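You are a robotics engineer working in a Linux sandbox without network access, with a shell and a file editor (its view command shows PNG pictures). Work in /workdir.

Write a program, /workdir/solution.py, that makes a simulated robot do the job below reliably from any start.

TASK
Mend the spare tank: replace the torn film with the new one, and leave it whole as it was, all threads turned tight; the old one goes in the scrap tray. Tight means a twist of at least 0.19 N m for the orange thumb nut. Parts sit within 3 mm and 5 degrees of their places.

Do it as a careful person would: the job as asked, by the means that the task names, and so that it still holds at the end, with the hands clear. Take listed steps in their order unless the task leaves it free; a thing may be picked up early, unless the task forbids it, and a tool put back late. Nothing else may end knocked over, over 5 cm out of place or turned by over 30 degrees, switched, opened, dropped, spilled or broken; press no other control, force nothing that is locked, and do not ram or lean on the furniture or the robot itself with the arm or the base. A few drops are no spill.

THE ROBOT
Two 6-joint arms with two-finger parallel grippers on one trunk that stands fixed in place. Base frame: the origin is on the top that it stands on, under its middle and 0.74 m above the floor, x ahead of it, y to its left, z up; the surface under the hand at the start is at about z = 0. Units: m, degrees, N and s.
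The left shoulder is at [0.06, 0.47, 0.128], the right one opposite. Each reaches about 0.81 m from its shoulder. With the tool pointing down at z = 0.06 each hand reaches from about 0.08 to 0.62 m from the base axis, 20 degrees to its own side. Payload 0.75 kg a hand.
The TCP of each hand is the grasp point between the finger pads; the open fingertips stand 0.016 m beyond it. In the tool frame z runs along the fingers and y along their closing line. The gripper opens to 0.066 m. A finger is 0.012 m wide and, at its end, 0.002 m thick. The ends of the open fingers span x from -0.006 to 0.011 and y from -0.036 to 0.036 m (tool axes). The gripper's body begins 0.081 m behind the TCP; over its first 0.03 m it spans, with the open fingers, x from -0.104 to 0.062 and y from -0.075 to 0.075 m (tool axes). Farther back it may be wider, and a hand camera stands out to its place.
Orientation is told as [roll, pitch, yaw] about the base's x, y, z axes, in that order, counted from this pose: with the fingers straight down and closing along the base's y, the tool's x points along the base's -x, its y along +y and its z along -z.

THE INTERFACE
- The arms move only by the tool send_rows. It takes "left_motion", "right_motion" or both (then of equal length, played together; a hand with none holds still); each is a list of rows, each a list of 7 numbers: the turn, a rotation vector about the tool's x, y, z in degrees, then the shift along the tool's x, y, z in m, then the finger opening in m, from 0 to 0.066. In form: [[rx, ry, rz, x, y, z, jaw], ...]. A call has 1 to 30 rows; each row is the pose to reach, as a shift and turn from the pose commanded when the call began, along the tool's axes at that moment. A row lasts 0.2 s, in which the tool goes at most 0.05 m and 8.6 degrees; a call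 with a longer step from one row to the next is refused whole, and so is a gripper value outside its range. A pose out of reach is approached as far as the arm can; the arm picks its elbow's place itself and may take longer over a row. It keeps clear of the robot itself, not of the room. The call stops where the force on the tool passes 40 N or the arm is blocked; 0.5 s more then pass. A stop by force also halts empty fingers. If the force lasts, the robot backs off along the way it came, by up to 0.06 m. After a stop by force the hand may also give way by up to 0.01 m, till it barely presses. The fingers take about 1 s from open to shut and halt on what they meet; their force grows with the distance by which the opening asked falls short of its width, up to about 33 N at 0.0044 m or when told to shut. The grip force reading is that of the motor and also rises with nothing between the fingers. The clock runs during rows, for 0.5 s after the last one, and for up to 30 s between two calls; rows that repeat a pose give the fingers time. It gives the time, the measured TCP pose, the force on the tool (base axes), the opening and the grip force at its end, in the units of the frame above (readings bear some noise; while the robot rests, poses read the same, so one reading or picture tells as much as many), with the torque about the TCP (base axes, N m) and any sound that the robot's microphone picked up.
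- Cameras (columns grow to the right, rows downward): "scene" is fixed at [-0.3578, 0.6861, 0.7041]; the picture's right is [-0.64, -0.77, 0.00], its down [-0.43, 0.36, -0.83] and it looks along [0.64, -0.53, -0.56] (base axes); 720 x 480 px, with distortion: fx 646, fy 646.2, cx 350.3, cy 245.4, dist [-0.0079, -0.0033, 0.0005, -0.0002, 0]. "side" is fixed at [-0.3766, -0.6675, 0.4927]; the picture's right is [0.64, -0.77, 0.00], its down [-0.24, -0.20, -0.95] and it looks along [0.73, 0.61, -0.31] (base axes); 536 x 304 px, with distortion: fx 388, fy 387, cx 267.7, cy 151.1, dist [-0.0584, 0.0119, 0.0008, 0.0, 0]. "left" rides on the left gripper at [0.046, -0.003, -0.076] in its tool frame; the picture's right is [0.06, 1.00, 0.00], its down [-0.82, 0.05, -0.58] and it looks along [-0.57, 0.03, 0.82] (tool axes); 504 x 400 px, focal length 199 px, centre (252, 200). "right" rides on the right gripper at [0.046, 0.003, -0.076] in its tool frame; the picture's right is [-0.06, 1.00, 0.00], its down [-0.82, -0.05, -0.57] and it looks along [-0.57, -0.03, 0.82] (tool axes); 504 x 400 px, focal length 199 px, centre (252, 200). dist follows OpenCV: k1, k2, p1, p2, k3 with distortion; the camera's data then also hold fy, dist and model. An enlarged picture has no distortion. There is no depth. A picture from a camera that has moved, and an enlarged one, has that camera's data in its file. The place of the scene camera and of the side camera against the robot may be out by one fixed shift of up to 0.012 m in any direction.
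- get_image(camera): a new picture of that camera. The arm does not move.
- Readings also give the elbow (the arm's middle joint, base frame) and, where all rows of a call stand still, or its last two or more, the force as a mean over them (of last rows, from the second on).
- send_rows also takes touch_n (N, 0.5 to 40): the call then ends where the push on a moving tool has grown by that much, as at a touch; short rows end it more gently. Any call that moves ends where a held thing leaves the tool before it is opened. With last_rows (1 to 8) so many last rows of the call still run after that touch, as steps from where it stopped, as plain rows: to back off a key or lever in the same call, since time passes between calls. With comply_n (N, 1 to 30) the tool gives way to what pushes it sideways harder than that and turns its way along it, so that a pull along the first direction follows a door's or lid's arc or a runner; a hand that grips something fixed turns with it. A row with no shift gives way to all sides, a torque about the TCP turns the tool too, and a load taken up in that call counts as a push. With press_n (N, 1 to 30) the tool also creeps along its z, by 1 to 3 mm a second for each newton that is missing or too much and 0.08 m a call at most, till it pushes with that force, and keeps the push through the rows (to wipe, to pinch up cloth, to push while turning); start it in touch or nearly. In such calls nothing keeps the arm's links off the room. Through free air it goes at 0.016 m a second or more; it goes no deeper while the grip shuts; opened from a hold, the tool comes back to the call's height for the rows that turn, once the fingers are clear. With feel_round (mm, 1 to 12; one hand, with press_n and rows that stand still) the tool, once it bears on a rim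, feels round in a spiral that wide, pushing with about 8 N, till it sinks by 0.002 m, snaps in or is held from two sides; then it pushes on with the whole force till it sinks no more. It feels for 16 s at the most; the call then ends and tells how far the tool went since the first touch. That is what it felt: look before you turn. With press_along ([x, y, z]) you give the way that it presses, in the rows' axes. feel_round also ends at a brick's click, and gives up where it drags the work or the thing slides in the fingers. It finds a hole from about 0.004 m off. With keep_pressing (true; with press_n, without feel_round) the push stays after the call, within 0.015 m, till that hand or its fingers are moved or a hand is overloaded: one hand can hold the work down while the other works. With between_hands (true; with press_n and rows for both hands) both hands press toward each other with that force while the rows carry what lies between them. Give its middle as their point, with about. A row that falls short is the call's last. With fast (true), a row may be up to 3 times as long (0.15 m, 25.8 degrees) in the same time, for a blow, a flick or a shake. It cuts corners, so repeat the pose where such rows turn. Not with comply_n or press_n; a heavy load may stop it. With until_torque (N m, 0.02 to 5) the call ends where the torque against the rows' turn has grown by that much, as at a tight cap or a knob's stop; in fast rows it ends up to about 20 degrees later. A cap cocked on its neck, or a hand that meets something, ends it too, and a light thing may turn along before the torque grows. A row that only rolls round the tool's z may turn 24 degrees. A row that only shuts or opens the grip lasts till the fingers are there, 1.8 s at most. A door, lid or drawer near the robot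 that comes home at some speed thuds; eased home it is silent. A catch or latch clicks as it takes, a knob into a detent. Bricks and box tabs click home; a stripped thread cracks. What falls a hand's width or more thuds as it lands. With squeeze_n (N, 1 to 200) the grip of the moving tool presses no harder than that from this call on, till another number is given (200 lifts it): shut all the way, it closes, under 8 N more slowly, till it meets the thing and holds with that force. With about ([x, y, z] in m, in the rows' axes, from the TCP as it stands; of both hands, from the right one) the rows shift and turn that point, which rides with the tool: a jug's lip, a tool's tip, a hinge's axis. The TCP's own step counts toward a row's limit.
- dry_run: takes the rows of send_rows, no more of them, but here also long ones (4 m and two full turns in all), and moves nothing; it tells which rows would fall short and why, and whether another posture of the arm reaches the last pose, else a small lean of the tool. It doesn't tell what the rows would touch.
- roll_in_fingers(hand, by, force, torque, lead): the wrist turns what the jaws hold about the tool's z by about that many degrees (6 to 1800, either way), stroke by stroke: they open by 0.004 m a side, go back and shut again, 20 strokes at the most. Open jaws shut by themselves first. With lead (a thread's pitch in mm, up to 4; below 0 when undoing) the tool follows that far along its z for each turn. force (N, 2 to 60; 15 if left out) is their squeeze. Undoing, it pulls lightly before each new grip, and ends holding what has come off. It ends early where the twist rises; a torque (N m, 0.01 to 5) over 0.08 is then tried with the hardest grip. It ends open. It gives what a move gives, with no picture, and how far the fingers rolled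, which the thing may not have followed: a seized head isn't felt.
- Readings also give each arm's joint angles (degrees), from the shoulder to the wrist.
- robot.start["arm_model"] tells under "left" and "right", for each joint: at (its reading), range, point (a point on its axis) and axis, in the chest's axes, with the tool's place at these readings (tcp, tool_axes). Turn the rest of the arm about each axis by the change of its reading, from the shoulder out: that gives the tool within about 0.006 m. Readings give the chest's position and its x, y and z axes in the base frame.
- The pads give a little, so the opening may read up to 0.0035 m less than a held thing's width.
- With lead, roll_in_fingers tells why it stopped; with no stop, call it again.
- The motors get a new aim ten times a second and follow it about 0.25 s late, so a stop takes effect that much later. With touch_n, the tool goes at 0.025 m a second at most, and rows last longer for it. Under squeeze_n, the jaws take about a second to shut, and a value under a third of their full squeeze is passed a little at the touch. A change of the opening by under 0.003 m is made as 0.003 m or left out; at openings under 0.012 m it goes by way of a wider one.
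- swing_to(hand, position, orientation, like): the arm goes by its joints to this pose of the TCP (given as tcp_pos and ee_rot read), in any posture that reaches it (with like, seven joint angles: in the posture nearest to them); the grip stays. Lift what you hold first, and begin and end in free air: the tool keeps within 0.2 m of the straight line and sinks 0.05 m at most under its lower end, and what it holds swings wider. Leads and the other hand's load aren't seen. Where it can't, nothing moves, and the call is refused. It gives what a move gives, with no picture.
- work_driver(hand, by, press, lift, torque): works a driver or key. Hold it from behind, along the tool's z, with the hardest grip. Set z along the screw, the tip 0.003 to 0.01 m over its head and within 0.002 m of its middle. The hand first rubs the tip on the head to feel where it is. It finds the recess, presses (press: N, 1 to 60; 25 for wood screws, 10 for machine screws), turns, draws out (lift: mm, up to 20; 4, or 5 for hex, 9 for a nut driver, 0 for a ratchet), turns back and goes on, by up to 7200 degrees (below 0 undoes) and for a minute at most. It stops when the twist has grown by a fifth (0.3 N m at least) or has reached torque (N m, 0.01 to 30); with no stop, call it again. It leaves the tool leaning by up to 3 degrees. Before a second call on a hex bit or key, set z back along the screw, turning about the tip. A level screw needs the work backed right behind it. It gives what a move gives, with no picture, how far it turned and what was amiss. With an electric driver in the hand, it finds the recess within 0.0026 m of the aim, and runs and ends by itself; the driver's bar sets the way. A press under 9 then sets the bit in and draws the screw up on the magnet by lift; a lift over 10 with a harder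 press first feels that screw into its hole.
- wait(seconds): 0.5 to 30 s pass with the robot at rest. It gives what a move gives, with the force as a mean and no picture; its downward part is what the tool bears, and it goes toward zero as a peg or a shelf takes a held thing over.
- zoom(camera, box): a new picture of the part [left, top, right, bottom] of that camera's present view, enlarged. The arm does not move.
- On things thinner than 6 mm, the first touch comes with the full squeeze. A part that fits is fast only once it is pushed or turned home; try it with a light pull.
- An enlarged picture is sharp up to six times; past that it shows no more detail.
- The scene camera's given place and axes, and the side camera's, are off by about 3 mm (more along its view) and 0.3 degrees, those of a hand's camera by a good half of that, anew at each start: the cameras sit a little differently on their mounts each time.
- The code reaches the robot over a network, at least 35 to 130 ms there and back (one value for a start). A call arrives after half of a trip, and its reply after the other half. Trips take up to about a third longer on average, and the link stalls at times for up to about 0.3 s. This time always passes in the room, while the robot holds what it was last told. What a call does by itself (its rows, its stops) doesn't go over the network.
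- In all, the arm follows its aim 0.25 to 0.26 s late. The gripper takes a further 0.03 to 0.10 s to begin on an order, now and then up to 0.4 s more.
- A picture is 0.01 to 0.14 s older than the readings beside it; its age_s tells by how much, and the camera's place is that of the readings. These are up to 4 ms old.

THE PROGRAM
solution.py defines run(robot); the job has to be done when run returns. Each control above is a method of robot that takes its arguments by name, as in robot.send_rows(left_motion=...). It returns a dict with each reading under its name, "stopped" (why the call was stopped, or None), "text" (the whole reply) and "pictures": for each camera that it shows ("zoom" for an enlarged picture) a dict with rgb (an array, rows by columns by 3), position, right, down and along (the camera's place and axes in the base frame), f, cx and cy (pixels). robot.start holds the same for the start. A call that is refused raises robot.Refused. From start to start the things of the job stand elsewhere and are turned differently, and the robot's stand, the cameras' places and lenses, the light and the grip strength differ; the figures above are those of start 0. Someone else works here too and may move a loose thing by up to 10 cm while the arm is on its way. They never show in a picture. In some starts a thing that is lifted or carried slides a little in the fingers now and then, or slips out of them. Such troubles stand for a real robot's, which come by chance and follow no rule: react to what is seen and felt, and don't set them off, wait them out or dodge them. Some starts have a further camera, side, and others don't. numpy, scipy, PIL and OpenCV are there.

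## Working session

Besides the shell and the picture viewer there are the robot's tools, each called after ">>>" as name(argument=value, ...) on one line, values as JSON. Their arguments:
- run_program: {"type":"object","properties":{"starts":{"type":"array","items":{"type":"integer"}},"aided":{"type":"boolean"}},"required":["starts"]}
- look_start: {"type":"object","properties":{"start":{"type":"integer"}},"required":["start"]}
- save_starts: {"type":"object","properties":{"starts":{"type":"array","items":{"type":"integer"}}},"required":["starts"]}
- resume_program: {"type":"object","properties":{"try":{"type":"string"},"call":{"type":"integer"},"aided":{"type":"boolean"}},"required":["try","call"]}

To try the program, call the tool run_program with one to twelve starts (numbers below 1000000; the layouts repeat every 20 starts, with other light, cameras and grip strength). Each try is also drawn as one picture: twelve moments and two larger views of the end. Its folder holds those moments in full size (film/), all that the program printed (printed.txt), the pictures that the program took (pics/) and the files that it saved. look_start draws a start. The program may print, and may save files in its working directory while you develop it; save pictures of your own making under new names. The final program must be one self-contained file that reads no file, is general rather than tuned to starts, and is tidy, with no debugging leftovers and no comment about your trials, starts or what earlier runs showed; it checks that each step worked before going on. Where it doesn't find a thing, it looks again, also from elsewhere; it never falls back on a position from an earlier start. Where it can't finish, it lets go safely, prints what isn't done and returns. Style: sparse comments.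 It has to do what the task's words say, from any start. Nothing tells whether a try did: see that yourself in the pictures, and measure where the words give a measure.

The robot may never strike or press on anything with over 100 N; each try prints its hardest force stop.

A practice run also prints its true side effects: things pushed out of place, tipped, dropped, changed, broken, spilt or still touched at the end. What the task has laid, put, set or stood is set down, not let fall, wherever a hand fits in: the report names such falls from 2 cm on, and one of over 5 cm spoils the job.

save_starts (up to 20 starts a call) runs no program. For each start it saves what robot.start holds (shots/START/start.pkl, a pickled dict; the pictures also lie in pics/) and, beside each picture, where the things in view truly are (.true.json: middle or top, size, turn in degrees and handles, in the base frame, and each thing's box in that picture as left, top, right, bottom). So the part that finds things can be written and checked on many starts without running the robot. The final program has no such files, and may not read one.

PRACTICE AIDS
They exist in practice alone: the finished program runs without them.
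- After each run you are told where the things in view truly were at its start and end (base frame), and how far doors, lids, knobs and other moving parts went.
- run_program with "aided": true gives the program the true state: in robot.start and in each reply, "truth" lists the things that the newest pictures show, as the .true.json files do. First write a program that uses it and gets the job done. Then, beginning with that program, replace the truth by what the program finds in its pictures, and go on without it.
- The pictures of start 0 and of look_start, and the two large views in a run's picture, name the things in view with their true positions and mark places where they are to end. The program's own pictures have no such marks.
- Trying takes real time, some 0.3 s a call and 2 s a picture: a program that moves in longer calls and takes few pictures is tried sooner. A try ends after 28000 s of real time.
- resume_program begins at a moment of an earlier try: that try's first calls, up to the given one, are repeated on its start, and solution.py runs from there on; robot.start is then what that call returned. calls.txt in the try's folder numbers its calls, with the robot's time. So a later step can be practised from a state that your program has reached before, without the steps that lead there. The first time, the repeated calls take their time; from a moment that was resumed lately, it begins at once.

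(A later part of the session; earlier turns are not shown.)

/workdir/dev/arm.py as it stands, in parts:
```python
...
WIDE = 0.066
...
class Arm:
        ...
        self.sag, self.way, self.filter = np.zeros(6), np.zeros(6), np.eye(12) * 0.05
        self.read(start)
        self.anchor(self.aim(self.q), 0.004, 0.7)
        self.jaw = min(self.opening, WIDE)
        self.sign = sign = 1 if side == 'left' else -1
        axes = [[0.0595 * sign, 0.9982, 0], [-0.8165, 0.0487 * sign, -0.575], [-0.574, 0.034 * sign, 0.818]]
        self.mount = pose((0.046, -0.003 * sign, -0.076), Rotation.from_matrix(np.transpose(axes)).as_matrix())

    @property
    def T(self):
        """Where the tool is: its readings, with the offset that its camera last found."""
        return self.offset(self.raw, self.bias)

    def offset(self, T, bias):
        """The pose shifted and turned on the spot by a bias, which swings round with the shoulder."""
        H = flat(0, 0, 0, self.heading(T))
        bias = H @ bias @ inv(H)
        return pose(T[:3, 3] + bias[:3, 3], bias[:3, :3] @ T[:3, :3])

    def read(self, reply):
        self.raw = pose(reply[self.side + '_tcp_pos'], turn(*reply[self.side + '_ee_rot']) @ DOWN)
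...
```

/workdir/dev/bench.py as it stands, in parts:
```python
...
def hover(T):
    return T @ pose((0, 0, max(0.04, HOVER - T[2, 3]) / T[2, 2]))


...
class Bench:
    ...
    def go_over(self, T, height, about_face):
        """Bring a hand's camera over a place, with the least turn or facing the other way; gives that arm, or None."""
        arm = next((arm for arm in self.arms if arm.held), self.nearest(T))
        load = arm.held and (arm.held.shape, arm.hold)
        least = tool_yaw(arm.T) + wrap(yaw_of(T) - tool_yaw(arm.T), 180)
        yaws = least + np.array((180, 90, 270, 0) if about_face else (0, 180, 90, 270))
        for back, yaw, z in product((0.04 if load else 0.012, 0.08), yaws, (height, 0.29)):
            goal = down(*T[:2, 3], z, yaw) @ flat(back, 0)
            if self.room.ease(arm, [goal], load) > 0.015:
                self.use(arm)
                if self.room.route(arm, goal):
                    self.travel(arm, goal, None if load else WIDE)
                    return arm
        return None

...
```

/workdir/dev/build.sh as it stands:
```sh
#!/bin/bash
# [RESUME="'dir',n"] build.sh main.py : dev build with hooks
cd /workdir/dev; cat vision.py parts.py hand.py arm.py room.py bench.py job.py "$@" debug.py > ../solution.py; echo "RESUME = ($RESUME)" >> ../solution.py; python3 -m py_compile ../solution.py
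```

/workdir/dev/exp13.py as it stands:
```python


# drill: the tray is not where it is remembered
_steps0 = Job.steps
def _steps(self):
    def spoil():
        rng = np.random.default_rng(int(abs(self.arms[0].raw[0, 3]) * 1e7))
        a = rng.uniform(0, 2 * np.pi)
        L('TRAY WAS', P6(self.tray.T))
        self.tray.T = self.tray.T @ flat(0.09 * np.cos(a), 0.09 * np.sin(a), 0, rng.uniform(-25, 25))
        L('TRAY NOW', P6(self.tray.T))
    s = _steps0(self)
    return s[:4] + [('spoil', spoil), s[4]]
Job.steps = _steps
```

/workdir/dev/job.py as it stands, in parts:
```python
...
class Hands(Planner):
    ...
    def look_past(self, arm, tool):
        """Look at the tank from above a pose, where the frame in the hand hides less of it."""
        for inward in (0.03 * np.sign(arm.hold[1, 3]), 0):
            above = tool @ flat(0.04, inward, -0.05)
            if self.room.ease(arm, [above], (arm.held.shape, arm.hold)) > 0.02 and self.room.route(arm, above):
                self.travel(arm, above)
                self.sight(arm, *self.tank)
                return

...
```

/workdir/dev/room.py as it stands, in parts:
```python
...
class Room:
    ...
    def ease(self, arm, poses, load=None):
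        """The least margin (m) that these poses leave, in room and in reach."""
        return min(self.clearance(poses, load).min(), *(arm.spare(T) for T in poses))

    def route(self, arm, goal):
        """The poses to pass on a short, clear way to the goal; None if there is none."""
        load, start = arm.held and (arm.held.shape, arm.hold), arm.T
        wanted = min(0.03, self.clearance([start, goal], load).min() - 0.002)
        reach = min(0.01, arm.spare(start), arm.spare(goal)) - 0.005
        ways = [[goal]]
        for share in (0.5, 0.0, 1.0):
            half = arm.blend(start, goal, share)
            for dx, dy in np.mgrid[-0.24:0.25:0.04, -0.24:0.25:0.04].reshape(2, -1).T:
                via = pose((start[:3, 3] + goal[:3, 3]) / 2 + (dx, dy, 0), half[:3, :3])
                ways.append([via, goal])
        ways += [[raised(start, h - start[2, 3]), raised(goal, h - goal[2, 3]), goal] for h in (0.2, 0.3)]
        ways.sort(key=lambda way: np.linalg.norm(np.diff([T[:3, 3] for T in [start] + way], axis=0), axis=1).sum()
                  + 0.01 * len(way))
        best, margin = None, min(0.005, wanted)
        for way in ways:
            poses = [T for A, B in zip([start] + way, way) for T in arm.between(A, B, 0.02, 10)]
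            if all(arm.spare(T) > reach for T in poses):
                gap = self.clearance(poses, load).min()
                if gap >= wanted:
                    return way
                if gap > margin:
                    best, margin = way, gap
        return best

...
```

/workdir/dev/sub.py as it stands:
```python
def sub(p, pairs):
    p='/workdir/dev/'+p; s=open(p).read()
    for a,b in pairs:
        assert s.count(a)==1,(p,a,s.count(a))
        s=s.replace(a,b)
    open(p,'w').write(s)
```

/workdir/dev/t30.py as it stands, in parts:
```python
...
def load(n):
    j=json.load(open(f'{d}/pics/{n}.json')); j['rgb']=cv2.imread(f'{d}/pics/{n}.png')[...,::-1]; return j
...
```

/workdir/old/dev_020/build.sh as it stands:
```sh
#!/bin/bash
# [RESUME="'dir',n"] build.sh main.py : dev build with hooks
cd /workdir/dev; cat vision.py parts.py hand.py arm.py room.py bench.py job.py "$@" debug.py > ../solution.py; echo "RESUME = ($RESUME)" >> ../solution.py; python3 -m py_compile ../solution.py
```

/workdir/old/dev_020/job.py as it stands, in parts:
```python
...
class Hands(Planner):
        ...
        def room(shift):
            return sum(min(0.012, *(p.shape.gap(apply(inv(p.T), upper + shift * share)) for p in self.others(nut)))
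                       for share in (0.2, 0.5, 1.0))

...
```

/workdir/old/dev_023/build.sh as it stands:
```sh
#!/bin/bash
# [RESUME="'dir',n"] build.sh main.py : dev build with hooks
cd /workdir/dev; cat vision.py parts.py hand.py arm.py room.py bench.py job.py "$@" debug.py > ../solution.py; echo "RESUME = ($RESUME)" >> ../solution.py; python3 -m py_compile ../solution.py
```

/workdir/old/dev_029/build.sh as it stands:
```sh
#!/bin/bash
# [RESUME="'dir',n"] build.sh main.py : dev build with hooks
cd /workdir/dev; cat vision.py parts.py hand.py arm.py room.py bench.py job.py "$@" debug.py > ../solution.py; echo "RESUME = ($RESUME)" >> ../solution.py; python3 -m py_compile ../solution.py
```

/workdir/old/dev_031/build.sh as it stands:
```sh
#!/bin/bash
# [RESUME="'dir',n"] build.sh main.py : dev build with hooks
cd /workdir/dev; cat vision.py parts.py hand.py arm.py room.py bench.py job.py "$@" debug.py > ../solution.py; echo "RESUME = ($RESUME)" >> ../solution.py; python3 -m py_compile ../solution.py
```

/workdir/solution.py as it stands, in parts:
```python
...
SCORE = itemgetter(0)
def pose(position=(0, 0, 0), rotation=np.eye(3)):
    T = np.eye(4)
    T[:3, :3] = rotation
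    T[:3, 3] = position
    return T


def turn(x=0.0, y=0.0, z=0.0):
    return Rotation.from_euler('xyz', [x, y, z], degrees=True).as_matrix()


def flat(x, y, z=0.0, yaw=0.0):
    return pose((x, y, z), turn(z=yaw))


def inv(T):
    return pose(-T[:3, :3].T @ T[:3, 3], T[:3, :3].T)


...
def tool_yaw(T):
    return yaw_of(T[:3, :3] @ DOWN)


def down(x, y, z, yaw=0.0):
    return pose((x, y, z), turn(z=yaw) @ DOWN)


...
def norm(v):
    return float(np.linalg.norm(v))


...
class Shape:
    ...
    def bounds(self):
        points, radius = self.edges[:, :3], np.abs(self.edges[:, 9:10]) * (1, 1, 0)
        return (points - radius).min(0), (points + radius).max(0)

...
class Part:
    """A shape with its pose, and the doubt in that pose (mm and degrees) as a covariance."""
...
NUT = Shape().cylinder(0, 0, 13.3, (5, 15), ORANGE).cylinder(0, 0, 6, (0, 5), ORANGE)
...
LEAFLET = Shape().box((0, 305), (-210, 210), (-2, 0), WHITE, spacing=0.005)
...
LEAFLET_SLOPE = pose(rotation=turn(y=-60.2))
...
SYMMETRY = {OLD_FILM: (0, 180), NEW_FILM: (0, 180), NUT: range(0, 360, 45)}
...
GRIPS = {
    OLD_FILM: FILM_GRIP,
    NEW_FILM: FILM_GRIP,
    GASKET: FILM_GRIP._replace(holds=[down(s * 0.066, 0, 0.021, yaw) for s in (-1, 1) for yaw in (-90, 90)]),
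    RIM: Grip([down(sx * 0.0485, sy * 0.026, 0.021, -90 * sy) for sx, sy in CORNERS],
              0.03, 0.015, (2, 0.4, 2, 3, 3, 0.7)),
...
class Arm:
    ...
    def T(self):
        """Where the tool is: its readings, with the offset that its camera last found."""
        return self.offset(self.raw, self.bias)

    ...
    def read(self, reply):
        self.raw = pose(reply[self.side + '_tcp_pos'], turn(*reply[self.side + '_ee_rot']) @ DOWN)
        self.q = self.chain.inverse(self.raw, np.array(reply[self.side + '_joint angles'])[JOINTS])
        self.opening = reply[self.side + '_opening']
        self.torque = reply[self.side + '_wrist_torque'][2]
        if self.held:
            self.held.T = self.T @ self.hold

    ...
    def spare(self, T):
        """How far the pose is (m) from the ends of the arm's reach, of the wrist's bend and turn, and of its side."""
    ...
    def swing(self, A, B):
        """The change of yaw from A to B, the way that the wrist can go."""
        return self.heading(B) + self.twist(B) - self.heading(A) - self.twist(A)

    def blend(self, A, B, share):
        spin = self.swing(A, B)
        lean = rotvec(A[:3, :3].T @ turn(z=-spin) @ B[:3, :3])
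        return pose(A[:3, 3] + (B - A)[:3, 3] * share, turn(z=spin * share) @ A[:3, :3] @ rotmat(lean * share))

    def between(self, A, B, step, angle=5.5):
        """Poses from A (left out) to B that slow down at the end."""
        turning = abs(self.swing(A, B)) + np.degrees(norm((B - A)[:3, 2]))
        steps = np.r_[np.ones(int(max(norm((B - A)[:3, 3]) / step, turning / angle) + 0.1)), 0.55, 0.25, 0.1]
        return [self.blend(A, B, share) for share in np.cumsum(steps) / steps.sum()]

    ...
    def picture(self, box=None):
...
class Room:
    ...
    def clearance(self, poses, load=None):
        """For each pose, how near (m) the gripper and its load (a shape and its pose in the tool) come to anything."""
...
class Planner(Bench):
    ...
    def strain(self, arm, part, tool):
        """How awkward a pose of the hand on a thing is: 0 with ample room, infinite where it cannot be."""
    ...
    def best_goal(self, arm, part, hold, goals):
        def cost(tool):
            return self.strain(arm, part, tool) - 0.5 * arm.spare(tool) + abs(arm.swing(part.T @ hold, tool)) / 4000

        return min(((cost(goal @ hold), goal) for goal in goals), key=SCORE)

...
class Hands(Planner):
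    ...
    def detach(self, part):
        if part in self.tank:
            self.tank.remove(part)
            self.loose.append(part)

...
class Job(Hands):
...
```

```bash
cd /workdir; cat > /tmp/e7.py <<'E'
exec(open('/workdir/dev/sub.py').read())
sub('room.py',[("""        ways.sort(key=lambda way""","""        hub = pose((0.1, arm.sign * 0.27, max(start[2, 3], goal[2, 3])), arm.blend(start, goal, 0.5)[:3, :3])
        for aside in (flat(0, arm.sign * by) for by in (0.08, 0.16)):
            ways += [[aside @ start, hub, goal], [hub, aside @ goal, goal]]
        ways.sort(key=lambda way""")])
sub('bench.py',[("""        for back, yaw, z in product((0.04 if load else 0.012, 0.08), yaws, (height, 0.29)):
            goal = down(*T[:2, 3], z, yaw) @ flat(back, 0)
""","""        # A frame in the hand hides one half of the picture.
        shifts = [(0.04, by * np.sign(arm.hold[1, 3])) for by in (0.14, 0.07, 0)] if load else [(0.012, 0)]
        for shift, yaw, z in product(shifts + [(0.08, 0), (0.14, 0)], yaws, (height, 0.29)):
            goal = down(*T[:2, 3], z, yaw) @ flat(*shift)
""")])
E
python3 /tmp/e7.py; python3 dev/final.py; cat > dev/t36.py <<'E'
# where can a parked thing be fetched from? (looking, gripping, and a way to the tank)
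import sys,pickle,types,cv2,numpy as np
from multiprocessing import Pool
cv2.setNumThreads(1)
exec(open(sys.argv[1]).read())
robot=types.SimpleNamespace(start=pickle.load(open('/workdir/shots/8/start.pkl','rb')))
job=Job(robot); job.shift(flat(0.14,0.11)); job.room.leaflet=Part('l',LEAFLET,flat(0.308,0.105)@LEAFLET_SLOPE)
def put(arm,T): arm.raw=T
job.use=lambda arm:None
job.travel=lambda arm,T,jaw=None: put(arm,T)
part={'nut':job.nuts[0],'rim':job.rim,'old':job.old}[sys.argv[2]]
job.detach(part)
def test(xy):
    part.T=flat(*xy)
    low,high=part.shape.bounds()
    if norm(np.maximum(np.abs(xy)-high[:2],0))<0.057: return ' '
    for a in job.arms: a.held=None; put(a,down(0.2,a.sign*0.35,0.23))
    seen=job.go_over(part.T,0.22,False) and (part.shape is not NUT or job.go_over(part.T,0.115,False))
    if not seen: return 'L'
    ways=sorted(((job.strain(a,part,part.T@h),a,h) for a in job.arms for h in GRIPS[part.shape].holds),key=SCORE)
    s,a,h=ways[0]
    if np.isinf(s):
        if part.shape is NUT:
            tops=[down(*xy,0.015,yaw)@pose(rotation=turn(y=lean))@pose((0,0,-0.016)) for lean,yaw in product((0,25,-25,45),range(0,360,30))]
            return 'G' if np.isinf(min(job.strain(a,part,t) for a in job.arms for t in tops)) else 'd'
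        return 'G'
    if not job.room.route(a,hover(part.T@h)): return 'I'
    put(a,hover(part.T@h)); a.held,a.hold=part,inv(h)
    goal=flat(0.14,0.11,0.06) if part.shape is not NUT else flat(0.188,0.186 if a.sign>0 else 0.035,0.06)
    if part is job.old and a.sign>0: goal=flat(0.265,0.48,0.07)
    goal=job.best_goal(a,part,h,[goal@flat(0,0,0,y) for y in SYMMETRY.get(part.shape,[0])])[1]
    if np.isinf(job.strain(a,part,goal@h)): return 'r'
    return '.' if job.room.route(a,goal@h) else 'O'
xs=np.arange(-0.22,0.11,0.025); ys=np.arange(0.3,-0.03,-0.025)
with Pool(2) as P: r=P.map(test,[np.array((x,y)) for y in ys for x in xs],4)
print('x from %.2f to %.2f'%(xs[0],xs[-1]))
for i,y in enumerate(ys): print('%6.3f'%y,' '.join(r[i*len(xs):(i+1)*len(xs)]))
E
for p in nut old rim; do echo $p; timeout 280 python3 dev/t36.py old/final_b.py $p > /tmp/o1; timeout 280 python3 dev/t36.py solution.py $p > /tmp/o2; paste /tmp/o1 /tmp/o2; done
```

```text
unused []
undefined set()
1803 lines; longest 120 ; over 120: 0 ; over 130: 0
nut
x from -0.22 to 0.10	x from -0.22 to 0.10
 0.300 . . . . . . . . . . . . . .	 0.300 . . . . . . . . . . . . . .
 0.275 . . . . . . . . . . . . . .	 0.275 . . . . . . . . . . . . . .
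 0.250 . . . . . . . . . . . . . .	 0.250 . . . . . . . . . . . . . .
 0.225 . . . . . . . . . . . . . .	 0.225 . . . . . . . . . . . . . .
 0.200 . . . . . . . . . . . . . .	 0.200 . . . . . . . . . . . . . .
 0.175 . . . . . . . . . . . . . .	 0.175 . . . . . . . . . . . . . .
 0.150 . . . . . . . . . . . . . .	 0.150 . . . . . . . . . . . . . .
 0.125 . . . . . . . . . . . . . .	 0.125 . . . . . . . . . . . . . .
 0.100 . . . . . . . . . . . . . .	 0.100 . . . . . . . . . . . . . .
 0.075 . . . . . . . d d d d . . .	 0.075 . . . . . . . d d d d . . .
 0.050 . . . . L L L           . .	 0.050 . . . . . d d           . .
 0.025 . . . L L L L           d .	 0.025 . . . . . d d           d .
-0.000 . . . L L L             d .	-0.000 . . . . . d             d .
-0.025 . . . L L L L           d .	-0.025 . . . . . d d           d .
old
x from -0.22 to 0.10	x from -0.22 to 0.10
 0.300 . . . . . . . . . . . . . .	 0.300 . . . . . . . . . . . . . .
 0.275 . . . . . . . . . . . . . .	 0.275 . . . . . . . . . . . . . .
 0.250 . . . . . . . . . . . . . .	 0.250 . . . . . . . . . . . . . .
 0.225 . . . . . . . . . . . . . .	 0.225 . . . . . . . . . . . . . .
 0.200 . . . . . . . . . . . . . .	 0.200 . . . . . . . . . . . . . .
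 0.175 . . . . . . . . . . . . . .	 0.175 . . . . . . . . . . . . . .
 0.150 . . . . . .               .	 0.150 . . . . . .               .
 0.125 . . . . .                  	 0.125 . . . . .                  
 0.100 O . . O O                  	 0.100 O . . O O                  
 0.075 . O O O O                  	 0.075 . O O O O                  
 0.050 O O O O L                  	 0.050 O O O O O                  
 0.025 O O O L L                  	 0.025 O O O O O                  
-0.000 O O O L L                  	-0.000 O O O O .                  
-0.025 O O O L L                  	-0.025 O . . . .                  
rim
x from -0.22 to 0.10	x from -0.22 to 0.10
 0.300 r r r r r . . . . r r r . .	 0.300 r r r r r . . . . r r r . .
 0.275 r r r r . . . . . . . . . .	 0.275 r r r r . . . . . . . . . .
 0.250 r r r . . . . . . . . . . .	 0.250 r r r . . . . . . . . . . .
 0.225 r r . . . . . . . . . . . .	 0.225 r r . . . . . . . . . . . .
 0.200 . . . . . . . . . . . . . .	 0.200 . . . . . . . . . . . . . .
 0.175 . . . . . . . . . . . . . .	 0.175 . . . . . . . . . . . . . .
 0.150 . . . . . . . . . . . . . .	 0.150 . . . . . . . . . . . . . .
 0.125 . . . . . .               .	 0.125 . . . . . .               .
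 0.100 . . . . .                  	 0.100 . . . . .                  
 0.075 . . . . .                  	 0.075 . . . . .                  
 0.050 . . . . L                  	 0.050 . . . . .                  
 0.025 . . . L L                  	 0.025 . . . . .                  
-0.000 . . . L L                  	-0.000 . . . . .                  
-0.025 . O O L L                  	-0.025 . . . . .                  
```

```bash
cd /workdir; cat > /tmp/t.py <<'E'
import sys; sys.argv=['','solution.py','old']
exec(open('/workdir/dev/t36.py').read().split("xs=np.arange")[0])
for xy in ((-0.17,0.05),(-0.145,0.1),(-0.22,0.1)):
    print(xy,test(np.array(xy)))
    a=next(a for a in job.arms if a.held); h=inv(a.hold); load=(part.shape,a.hold)
    goal=job.best_goal(a,part,h,[flat(0.265,0.48,0.07,y) for y in (0,180)])[1]@h
    start=a.T; print(a.side,start[:3,3].round(3),round(tool_yaw(start)),goal[:3,3].round(3),round(tool_yaw(goal)),a.swing(start,goal))
    for share in (0,.5,1):
      hub=pose((0.1,a.sign*0.27,0.092),a.blend(start,goal,share)[:3,:3])
      for by in (.08,.16):
        way=[flat(0,by)@start,hub,goal]
        print(share,by,[(round(min(a.spare(T) for T in P),3),round(job.room.clearance(P,load).min(),3)) for P in (a.between(A,B,.02,10) for A,B in zip([start]+way,way))])
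E
python3 /tmp/t.py
```

```text
(-0.17, 0.05) O
left [-0.17   0.143  0.092] 0 [0.265 0.573 0.092] 0 0.0
0 0.08 [(np.float64(0.039), np.float64(0.068)), (np.float64(0.041), np.float64(0.013)), (-0.029, np.float64(0.0))]
0 0.16 [(np.float64(0.028), np.float64(0.068)), (np.float64(0.031), np.float64(0.039)), (-0.029, np.float64(0.0))]
0.5 0.08 [(np.float64(0.039), np.float64(0.068)), (np.float64(0.041), np.float64(0.013)), (-0.029, np.float64(0.0))]
0.5 0.16 [(np.float64(0.028), np.float64(0.068)), (np.float64(0.031), np.float64(0.039)), (-0.029, np.float64(0.0))]
1 0.08 [(np.float64(0.039), np.float64(0.068)), (np.float64(0.041), np.float64(0.013)), (-0.029, np.float64(0.0))]
1 0.16 [(np.float64(0.028), np.float64(0.068)), (np.float64(0.031), np.float64(0.039)), (-0.029, np.float64(0.0))]
(-0.145, 0.1) O
left [-0.145  0.193  0.092] 0 [0.265 0.573 0.092] 0 -2.842170943040401e-14
0 0.08 [(np.float64(0.036), np.float64(0.046)), (np.float64(0.039), np.float64(0.036)), (-0.029, np.float64(0.0))]
0 0.16 [(np.float64(0.022), np.float64(0.046)), (0.017, np.float64(0.029)), (-0.029, np.float64(0.0))]
0.5 0.08 [(np.float64(0.036), np.float64(0.046)), (np.float64(0.039), np.float64(0.036)), (-0.029, np.float64(0.0))]
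0.5 0.16 [(np.float64(0.022), np.float64(0.046)), (0.017, np.float64(0.029)), (-0.029, np.float64(0.0))]
1 0.08 [(np.float64(0.036), np.float64(0.046)), (np.float64(0.039), np.float64(0.036)), (-0.029, np.float64(0.0))]
1 0.16 [(np.float64(0.022), np.float64(0.046)), (0.017, np.float64(0.029)), (-0.029, np.float64(0.0))]
(-0.22, 0.1) O
left [-0.22   0.007  0.092] 0 [0.265 0.387 0.092] 0 0.0
0 0.08 [(np.float64(0.046), np.float64(0.05)), (0.044, np.float64(-0.06)), (0.027, np.float64(-0.067))]
0 0.16 [(np.float64(0.039), np.float64(0.049)), (np.float64(0.041), np.float64(-0.06)), (0.027, np.float64(-0.067))]
0.5 0.08 [(np.float64(0.046), np.float64(0.05)), (0.044, np.float64(-0.06)), (0.027, np.float64(-0.067))]
0.5 0.16 [(np.float64(0.039), np.float64(0.049)), (np.float64(0.041), np.float64(-0.06)), (0.027, np.float64(-0.067))]
1 0.08 [(np.float64(0.046), np.float64(0.05)), (0.044, np.float64(-0.06)), (0.027, np.float64(-0.067))]
1 0.16 [(np.float64(0.039), np.float64(0.049)), (np.float64(0.041), np.float64(-0.06)), (0.027, np.float64(-0.067))]
```

```bash
cd /workdir; cat > /tmp/e8.py <<'E'
exec(open('/workdir/dev/sub.py').read())
sub('room.py',[("""        hub = pose((0.1, arm.sign * 0.27, max(start[2, 3], goal[2, 3])), arm.blend(start, goal, 0.5)[:3, :3])
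        for aside in (flat(0, arm.sign * by) for by in (0.08, 0.16)):
            ways += [[aside @ start, hub, goal], [hub, aside @ goal, goal]]
""",""),
("""        load, start = arm.held and (arm.held.shape, arm.hold), arm.T
""","""        way = self.leg(arm, arm.T, goal)
        for (x, y), T in product(((0.18, 0.22), (-0.1, 0.2)), (arm.T, goal)):
            stop = pose((x, arm.sign * y, max(arm.T[2, 3], goal[2, 3])), T[:3, :3])
            there = not way and self.ease(arm, [stop], arm.load) > 0.01 and self.leg(arm, arm.T, stop)
            onward = there and self.leg(arm, stop, goal)
            if onward:
                return there + onward
        return way

    def leg(self, arm, start, goal):
        \"\"\"The shortest clear way with one bend, or over the top.\"\"\"
"""),
("self.clearance([start, goal], load)","self.clearance([start, goal], arm.load)"),
("gap = self.clearance(poses, load).min()","gap = self.clearance(poses, arm.load).min()")])
sub('arm.py',[("""    def offset(self, T, bias):""","""    @property
    def load(self):
        return self.held and (self.held.shape, self.hold)

    def offset(self, T, bias):""")])
sub('bench.py',[("""        load = arm.held and (arm.held.shape, arm.hold)
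""",""),("for by in (0.14, 0.07, 0)] if load else","for by in (0.14, 0.07, 0)] if arm.held else"),
("self.room.ease(arm, [goal], load) > 0.015","self.room.ease(arm, [goal], arm.load) > 0.015"),("None if load else WIDE","None if arm.held else WIDE")])
sub('job.py',[("self.room.ease(arm, [above], (arm.held.shape, arm.hold))","self.room.ease(arm, [above], arm.load)")])
E
python3 /tmp/e8.py; python3 dev/final.py; for p in old rim; do echo $p; time timeout 280 python3 dev/t36.py solution.py $p; done
```

```text
unused []
undefined set()
1813 lines; longest 120 ; over 120: 0 ; over 130: 0
old
x from -0.22 to 0.10
 0.300 . . . . . . . . . . . . . .
 0.275 . . . . . . . . . . . . . .
 0.250 . . . . . . . . . . . . . .
 0.225 . . . . . . . . . . . . . .
 0.200 . . . . . . . . . . . . . .
 0.175 . . . . . . . . . . . . . .
 0.150 . . . . . .               .
 0.125 . . . . .                  
 0.100 . . . . .                  
 0.075 . . . . .                  
 0.050 . . . . .                  
 0.025 . . . . .                  
-0.000 . . . . .                  
-0.025 . . . . .                  
rim
x from -0.22 to 0.10
 0.300 r r r r r . . . . r r r . .
 0.275 r r r r . . . . . . . . . .
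 0.250 r r r . . . . . . . . . . .
 0.225 r r . . . . . . . . . . . .
 0.200 . . . . . . . . . . . . . .
 0.175 . . . . . . . . . . . . . .
 0.150 . . . . . . . . . . . . . .
 0.125 . . . . . .               .
 0.100 . . . . .                  
 0.075 . . . . .                  
 0.050 . . . . .                  
 0.025 . . . . .                  
-0.000 . . . . .                  
-0.025 . . . . .                  
real	3m0.880s
user	5m16.136s
sys	0m0.202s

real	1m7.860s
user	1m53.685s
sys	0m0.131s
```

```bash
cd /workdir; rm -rf runs/020_* runs/021_*; dev/build.sh exp13.py
```

```text
(no output)
```

>>> run_program(starts=[214,208,209,123,312,313], aided=true)

```text
start 214: the program ran to its end; ended at 594 s after 256 calls; force stops 0; side effects: none; picture: runs/033_start214/film.png
truly, at the start (base frame, m): new film middle [0.152, -0.276, 0.01], turned -38.0 degrees; red gasket middle [0.19, 0.06, 0.021], turned -90.0 degrees; black tank rim middle [0.19, 0.06, 0.025], turned -90.0 degrees; orange thumb nut middle [0.141, 0.136, 0.042], turned -90.0 degrees; orange thumb nut middle [0.142, -0.015, 0.042], turned -90.0 degrees; orange thumb nut middle [0.238, 0.136, 0.042], turned -90.0 degrees; orange thumb nut middle [0.239, -0.015, 0.042], turned -90.0 degrees; torn film middle [0.19, 0.06, 0.018], turned -90.0 degrees; scrap top [0.315, 0.43, 0.004], turned -90.0 degrees; leaflet middle [0.451, 0.064, 0.133], turned -88.0 degrees; steel bottom plate middle [0.19, 0.06, 0.024], turned -90.0 degrees; wooden rest middle [0.3, -0.28, 0.004], turned -90.0 degrees; scrap tray middle [0.315, 0.43, 0.015], turned -90.0 degrees
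truly, at the end (base frame, m): new film middle [0.152, -0.276, 0.01], turned -38.0 degrees; red gasket middle [-0.005, 0.173, 0.029], turned -89.0 degrees; black tank rim middle [-0.009, 0.174, 0.01], turned -89.0 degrees; orange thumb nut middle [0.144, 0.237, 0.008], turned -143.0 degrees; orange thumb nut middle [0.143, -0.116, 0.008], turned -50.0 degrees; orange thumb nut middle [0.238, 0.238, 0.008], turned -90.0 degrees; orange thumb nut middle [0.239, -0.117, 0.008], turned -92.0 degrees; torn film middle [0.307, 0.434, 0.014], turned -87.0 degrees; scrap top [0.315, 0.43, 0.004], turned -90.0 degrees; scrap tray middle [0.315, 0.43, 0.015], turned -90.0 degrees; wooden rest middle [0.3, -0.28, 0.004], turned -90.0 degrees; leaflet middle [0.451, 0.064, 0.133], turned -88.0 degrees; steel bottom plate middle [0.189, 0.061, 0.024], turned -90.0 degrees
The tank is mended and the torn film lies in the scrap tray.

start 208: the program ran to its end; ended at 620 s after 266 calls; force stops 0; side effects: none; picture: runs/033_start208/film.png
truly, at the start (base frame, m): new film middle [0.264, -0.312, 0.015], turned -25.0 degrees; red gasket middle [0.14, 0.11, 0.021], turned -90.0 degrees; black tank rim middle [0.14, 0.11, 0.025], turned -90.0 degrees; orange thumb nut middle [0.091, 0.186, 0.042], turned -90.0 degrees; orange thumb nut middle [0.091, 0.035, 0.042], turned -90.0 degrees; orange thumb nut middle [0.188, 0.186, 0.042], turned -90.0 degrees; orange thumb nut middle [0.188, 0.035, 0.042], turned -90.0 degrees; torn film middle [0.14, 0.11, 0.018], turned -90.0 degrees; scrap top [0.265, 0.48, 0.004], turned -90.0 degrees; scrap tray middle [0.265, 0.48, 0.015], turned -90.0 degrees; leaflet middle [0.383, 0.105, 0.133], turned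 -90.0 degrees; wooden rest middle [0.183, -0.256, 0.004], turned -93.0 degrees; steel bottom plate middle [0.14, 0.11, 0.024], turned -90.0 degrees
truly, at the end (base frame, m): new film middle [0.264, -0.312, 0.015], turned -25.0 degrees; red gasket middle [-0.099, 0.254, 0.029], turned -91.0 degrees; black tank rim middle [-0.099, 0.254, 0.01], turned -90.0 degrees; orange thumb nut middle [-0.172, 0.047, 0.008], turned -121.0 degrees; orange thumb nut middle [0.126, -0.068, 0.008], turned 80.0 degrees; orange thumb nut middle [-0.148, 0.109, 0.008], turned -142.0 degrees; orange thumb nut middle [-0.082, 0.117, 0.008], turned -144.0 degrees; torn film middle [0.269, 0.48, 0.014], turned -90.0 degrees; scrap top [0.265, 0.48, 0.004], turned -90.0 degrees; scrap tray middle [0.265, 0.48, 0.015], turned -90.0 degrees; wooden rest middle [0.183, -0.256, 0.004], turned -93.0 degrees
The tank is mended and the torn film lies in the scrap tray.

start 209: the program ran to its end; ended at 655 s after 277 calls; force stops 0; side effects: none; picture: runs/033_start209/film.png
truly, at the start (base frame, m): new film middle [0.103, -0.219, 0.01], turned -11.0 degrees; red gasket middle [0.14, 0.06, 0.021], turned -90.0 degrees; black tank rim middle [0.14, 0.06, 0.025], turned -90.0 degrees; orange thumb nut middle [0.091, 0.136, 0.042], turned -90.0 degrees; orange thumb nut middle [0.091, -0.015, 0.042], turned -90.0 degrees; orange thumb nut middle [0.188, 0.136, 0.042], turned -90.0 degrees; orange thumb nut middle [0.188, -0.015, 0.042], turned -90.0 degrees; torn film middle [0.14, 0.06, 0.018], turned -90.0 degrees; scrap top [0.265, 0.43, 0.004], turned -90.0 degrees; leaflet middle [0.354, 0.039, 0.133], turned -89.0 degrees; steel bottom plate middle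 [0.14, 0.06, 0.024], turned -90.0 degrees; scrap tray middle [0.265, 0.43, 0.015], turned -90.0 degrees; wooden rest middle [0.25, -0.28, 0.004], turned -90.0 degrees
truly, at the end (base frame, m): new film middle [0.103, -0.219, 0.01], turned -11.0 degrees; red gasket middle [-0.059, 0.177, 0.029], turned -90.0 degrees; black tank rim middle [-0.061, 0.175, 0.01], turned -90.0 degrees; orange thumb nut middle [0.091, 0.232, 0.008], turned -118.0 degrees; orange thumb nut middle [0.17, -0.113, 0.008], turned -162.0 degrees; orange thumb nut middle [0.187, 0.234, 0.008], turned -84.0 degrees; orange thumb nut middle [-0.042, -0.129, 0.008], turned -173.0 degrees; torn film middle [0.264, 0.43, 0.014], turned -90.0 degrees; scrap top [0.265, 0.43, 0.004], turned -90.0 degrees; scrap tray middle [0.265, 0.43, 0.015], turned -90.0 degrees; wooden rest middle [0.25, -0.28, 0.004], turned -90.0 degrees; leaflet middle [0.354, 0.039, 0.133], turned -89.0 degrees
The tank is mended and the torn film lies in the scrap tray.

start 123: the program ran to its end; ended at 576 s after 249 calls; force stops 0; side effects: none; picture: runs/033_start123/film.png
truly, at the start (base frame, m): new film middle [0.084, -0.252, 0.015], turned 10.0 degrees; red gasket middle [0.14, 0.01, 0.021], turned -90.0 degrees; black tank rim middle [0.14, 0.01, 0.025], turned -90.0 degrees; orange thumb nut middle [0.091, 0.086, 0.042], turned -90.0 degrees; orange thumb nut middle [0.091, -0.065, 0.042], turned -90.0 degrees; orange thumb nut middle [0.188, 0.086, 0.042], turned -90.0 degrees; orange thumb nut middle [0.188, -0.065, 0.042], turned -90.0 degrees; torn film middle [0.14, 0.01, 0.018], turned -90.0 degrees; scrap top [0.265, 0.38, 0.004], turned -90.0 degrees; leaflet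 middle [0.387, 0.001, 0.133], turned -93.0 degrees; scrap tray middle [0.265, 0.38, 0.015], turned -90.0 degrees; steel bottom plate middle [0.14, 0.01, 0.024], turned -90.0 degrees; wooden rest middle [0.185, -0.3, 0.004], turned -86.0 degrees
truly, at the end (base frame, m): new film middle [0.084, -0.252, 0.015], turned 10.0 degrees; red gasket middle [-0.056, 0.174, 0.029], turned -92.0 degrees; black tank rim middle [-0.056, 0.173, 0.01], turned -91.0 degrees; orange thumb nut middle [0.091, 0.185, 0.008], turned -146.0 degrees; orange thumb nut middle [-0.019, -0.127, 0.008], turned -146.0 degrees; orange thumb nut middle [0.187, 0.185, 0.008], turned -103.0 degrees; orange thumb nut middle [0.27, -0.306, 0.008], turned 175.0 degrees; torn film middle [0.253, 0.379, 0.014], turned -92.0 degrees; scrap top [0.265, 0.38, 0.004], turned -90.0 degrees; scrap tray middle [0.265, 0.38, 0.015], turned -90.0 degrees; wooden rest middle [0.185, -0.3, 0.004], turned -86.0 degrees; leaflet middle [0.387, 0.001, 0.133], turned -93.0 degrees; steel bottom plate middle [0.14, 0.011, 0.024], turned -90.0 degrees
The tank is mended and the torn film lies in the scrap tray.

start 312: the program ran to its end; ended at 583 s after 261 calls; force stops 0; side effects: none; picture: runs/033_start312/film.png
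truly, at the start (base frame, m): new film middle [0.227, -0.219, 0.01], turned 7.0 degrees; red gasket middle [0.29, 0.01, 0.021], turned -90.0 degrees; black tank rim middle [0.29, 0.01, 0.025], turned -90.0 degrees; orange thumb nut middle [0.241, 0.086, 0.042], turned -90.0 degrees; orange thumb nut middle [0.241, -0.065, 0.042], turned -90.0 degrees; orange thumb nut middle [0.338, 0.086, 0.042], turned -90.0 degrees; orange thumb nut middle [0.338, -0.065, 0.042], turned -90.0 degrees; torn film middle [0.29, 0.01, 0.018], turned -90.0 degrees; scrap top [0.415, 0.38, 0.004], turned -90.0 degrees; steel bottom plate middle [0.29, 0.01, 0.024], turned -90.0 degrees; leaflet middle [0.54, -0.019, 0.133], turned -87.0 degrees; scrap tray middle [0.415, 0.38, 0.015], turned -90.0 degrees; wooden rest middle [0.4, -0.33, 0.004], turned -90.0 degrees
truly, at the end (base frame, m): new film middle [0.227, -0.219, 0.01], turned 7.0 degrees; red gasket middle [0.22, 0.247, 0.029], turned -89.0 degrees; black tank rim middle [0.218, 0.246, 0.01], turned -89.0 degrees; orange thumb nut middle [0.147, 0.09, 0.008], turned -69.0 degrees; orange thumb nut middle [0.144, -0.064, 0.008], turned -84.0 degrees; orange thumb nut middle [0.346, 0.185, 0.008], turned -88.0 degrees; orange thumb nut middle [0.386, -0.166, 0.008], turned -121.0 degrees; torn film middle [0.42, 0.382, 0.014], turned -89.0 degrees; scrap top [0.415, 0.38, 0.004], turned -90.0 degrees; scrap tray middle [0.415, 0.38, 0.015], turned -90.0 degrees; wooden rest middle [0.4, -0.33, 0.004], turned -90.0 degrees; steel bottom plate middle [0.289, 0.011, 0.024], turned -90.0 degrees
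The tank is mended and the torn film lies in the scrap tray.

start 313: the program ran to its end; ended at 590 s after 252 calls; force stops 0; side effects: none; picture: runs/033_start313/film.png
truly, at the start (base frame, m): new film middle [0.418, -0.238, 0.018], turned 143.0 degrees; red gasket middle [0.29, 0.11, 0.021], turned -90.0 degrees; black tank rim middle [0.29, 0.11, 0.025], turned -90.0 degrees; orange thumb nut middle [0.241, 0.186, 0.042], turned -90.0 degrees; orange thumb nut middle [0.241, 0.035, 0.042], turned -90.0 degrees; orange thumb nut middle [0.338, 0.186, 0.042], turned -90.0 degrees; orange thumb nut middle [0.338, 0.035, 0.042], turned -90.0 degrees; torn film middle [0.29, 0.11, 0.018], turned -90.0 degrees; scrap top [0.415, 0.48, 0.004], turned -90.0 degrees; steel bottom plate middle [0.29, 0.11, 0.024], turned -90.0 degrees; leaflet middle [0.55, 0.111, 0.133], turned -92.0 degrees; wooden rest middle [0.4, -0.23, 0.004], turned -90.0 degrees; scrap tray middle [0.415, 0.48, 0.015], turned -90.0 degrees
truly, at the end (base frame, m): new film middle [0.418, -0.238, 0.018], turned 143.0 degrees; red gasket middle [0.09, 0.172, 0.029], turned -91.0 degrees; black tank rim middle [0.091, 0.172, 0.01], turned -91.0 degrees; orange thumb nut middle [0.242, 0.284, 0.008], turned -116.0 degrees; orange thumb nut middle [0.147, 0.036, 0.008], turned -34.0 degrees; orange thumb nut middle [0.34, 0.284, 0.008], turned -82.0 degrees; orange thumb nut middle [0.197, -0.063, 0.008], turned -134.0 degrees; torn film middle [0.415, 0.469, 0.014], turned -92.0 degrees; scrap top [0.415, 0.48, 0.004], turned -90.0 degrees; scrap tray middle [0.415, 0.48, 0.015], turned -90.0 degrees; wooden rest middle [0.4, -0.23, 0.004], turned -90.0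 degrees
The tank is mended and the torn film lies in the scrap tray.
```

```bash
cd /workdir; python3 dev/final.py; cp solution.py old/final_c.py; diff old/final_b.py solution.py
```

```text
unused []
undefined set()
1813 lines; longest 120 ; over 120: 0 ; over 130: 0
456a457,465
> def peaks(scores, grid, yaws, floor, apart):
>     """The highest of the scores, which are given for each yaw and point of a grid, each with its pose."""
>     best = scores.max(0)
>     while True:
>         at = np.unravel_index(best.argmax(), best.shape)
>         yield float(best[at]), flat(*grid[at][:2], floor, yaws[scores[:, at[0], at[1]].argmax()])
>         best[np.linalg.norm(grid - grid[at], axis=-1) < apart] = 0
> 
> 
475,481c484,505
<     best = total.max(0) / (len(colours) + on_table) * np.all(np.abs(grid[..., :2] - near) <= within, axis=-1)
<     found = []
<     for _ in range(keep):
<         at = np.unravel_index(best.argmax(), best.shape)
<         found.append((float(best[at]), flat(*grid[at][:2], floor, yaws[total[:, at[0], at[1]].argmax()])))
<         best[np.linalg.norm(grid - grid[at], axis=-1) < 0.6 * half] = 0
<     return found
---
>     total *= np.all(np.abs(grid[..., :2] - near) <= within, axis=-1) / (len(colours) + on_table)
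>     return list(islice(peaks(total, grid, yaws, floor, 0.6 * half), keep))
> 
> 
> def spot_lip(view, shape, near, within):
>     """The likeliest places of a level box by the four edges of its top, whatever colour the light gives it."""
>     *half, top = shape.bounds()[1]
>     plan, grid = level_grid((0, 0), [norm(half)] * 2), level_grid(near, np.add(within, norm(half)), top)
>     pixels = view.project(grid)
>     slopes = np.stack(np.gradient(np.log(view.sample(pixels) + 10), axis=(1, 0)), axis=-1)
>     slopes *= view.shows(pixels, 2)[..., None, None]
>     yaws = range(-90, 90, 3)
>     total = np.zeros((len(yaws), *grid.shape[:2]))
>     for i, yaw in enumerate(yaws):
>         R = np.float32(turn(z=yaw)[:2, :2])
>         across, beyond = np.linalg.norm(slopes @ R, axis=2), np.abs(plan[..., :2] @ R) - half
>         for k in (0, 1):
>             edges = cv2.dilate(ramp(across[..., k] - 2 * across[..., 1 - k], 0.02, 0.12), np.ones((3, 3)))
>             sides = ramp(np.abs(beyond[..., k]), CELL, 0) * (beyond[..., 1 - k] < 0)
>             total[i] += cv2.filter2D(edges, -1, sides / sides.sum() / 2, borderType=cv2.BORDER_CONSTANT)
>     total *= np.all(np.abs(grid[..., :2] - near) <= within, axis=-1)
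>     return list(islice(peaks(total, grid, yaws, 0.0, 0.04), 3))
643a668,671
>     @property
>     def load(self):
>         return self.held and (self.held.shape, self.hold)
> 
894,895c922,933
<         load, start = arm.held and (arm.held.shape, arm.hold), arm.T
<         wanted = min(0.03, self.clearance([start, goal], load).min() - 0.002)
---
>         way = self.leg(arm, arm.T, goal)
>         for (x, y), T in product(((0.18, 0.22), (-0.1, 0.2)), (arm.T, goal)):
>             stop = pose((x, arm.sign * y, max(arm.T[2, 3], goal[2, 3])), T[:3, :3])
>             there = not way and self.ease(arm, [stop], arm.load) > 0.01 and self.leg(arm, arm.T, stop)
>             onward = there and self.leg(arm, stop, goal)
>             if onward:
>                 return there + onward
>         return way
> 
>     def leg(self, arm, start, goal):
>         """The shortest clear way with one bend, or over the top."""
>         wanted = min(0.03, self.clearance([start, goal], arm.load).min() - 0.002)
910c948
<                 gap = self.clearance(poses, load).min()
---
>                 gap = self.clearance(poses, arm.load).min()
929c967
< HOVER, EMPTY, SURE = 0.092, 0.007, 0.46
---
> HOVER, EMPTY = 0.092, 0.007
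1154a1193
>         spots, found = [], []
1157c1196
<         found = []
---
>             spots += [(score - 0.35, T) for score, T in spot_lip(view, TRAY, near, within)]
1159,1162c1198,1202
<             for score, T in spot([view], body, [colour], near, within, range(-90, 90, 6), 2, colour >= BLACK, floor):
<                 if score > 0.17:
<                     likeness, T = best_fits(view, part, [T], (10, 10, 5, 2, 2, 4), (25, 15, 8, 4, 2))[0]
<                     found.append((likeness * min(1, 2 * score), T))
---
>             spots += spot([view], body, [colour], near, within, range(-90, 90, 6), 2, colour >= BLACK, floor)
>         for score, T in spots:
>             if score > 0.17:
>                 likeness, T = best_fits(view, part, [T], (10, 10, 5, 2, 2, 4), (25, 15, 8, 4, 2))[0]
>                 found.append((likeness * min(1, 2 * score), T))
1187d1226
<         load = arm.held and (arm.held.shape, arm.hold)
1190,1192c1229,1233
<         for back, yaw, z in product((0.04 if load else 0.012, 0.08), yaws, (height, 0.29)):
<             goal = down(*T[:2, 3], z, yaw) @ flat(back, 0)
<             if self.room.ease(arm, [goal], load) > 0.015:
---
>         # A frame in the hand hides one half of the picture.
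>         shifts = [(0.04, by * np.sign(arm.hold[1, 3])) for by in (0.14, 0.07, 0)] if arm.held else [(0.012, 0)]
>         for shift, yaw, z in product(shifts + [(0.08, 0), (0.14, 0)], yaws, (height, 0.29)):
>             goal = down(*T[:2, 3], z, yaw) @ flat(*shift)
>             if self.room.ease(arm, [goal], arm.load) > 0.015:
1195c1236
<                     self.travel(arm, goal, None if load else WIDE)
---
>                     self.travel(arm, goal, None if arm.held else WIDE)
1201c1242,1243
<         nut, height = part.shape is NUT, 0.27 if part is self.tray else 0.22
---
>         nut = part.shape is NUT
>         height, sure = (0.27, 0.59) if part is self.tray else (0.22, 0.46)
1228c1270
<                 guesses = [T @ flat(x, y) for x, y in product((0, -0.02, 0.02), repeat=2)]
---
>                 guesses = [T @ flat(x, y) for _, T in found[:2] for x, y in product((0, -0.02, 0.02), repeat=2)]
1232c1274
<             if likeness > 0.7 or norm((T - before)[:2, 3]) < 0.02 and not 0.25 < likeness < SURE:
---
>             if likeness > 0.7 or norm((T - before)[:2, 3]) < 0.02 and not 0.25 < likeness < sure:
1234,1235c1276,1277
<             about_face = likeness < SURE
<         if likeness > SURE:
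---
>             about_face = likeness < sure
>         if likeness > sure:
1237c1279
<         return likeness > SURE
---
>         return likeness > sure
1552a1595,1596
>             if base is self.tray:
>                 self.find(base)
1585c1629
<             if self.room.ease(arm, [above], (arm.held.shape, arm.hold)) > 0.02 and self.room.route(arm, above):
---
>             if self.room.ease(arm, [above], arm.load) > 0.02 and self.room.route(arm, above):
```

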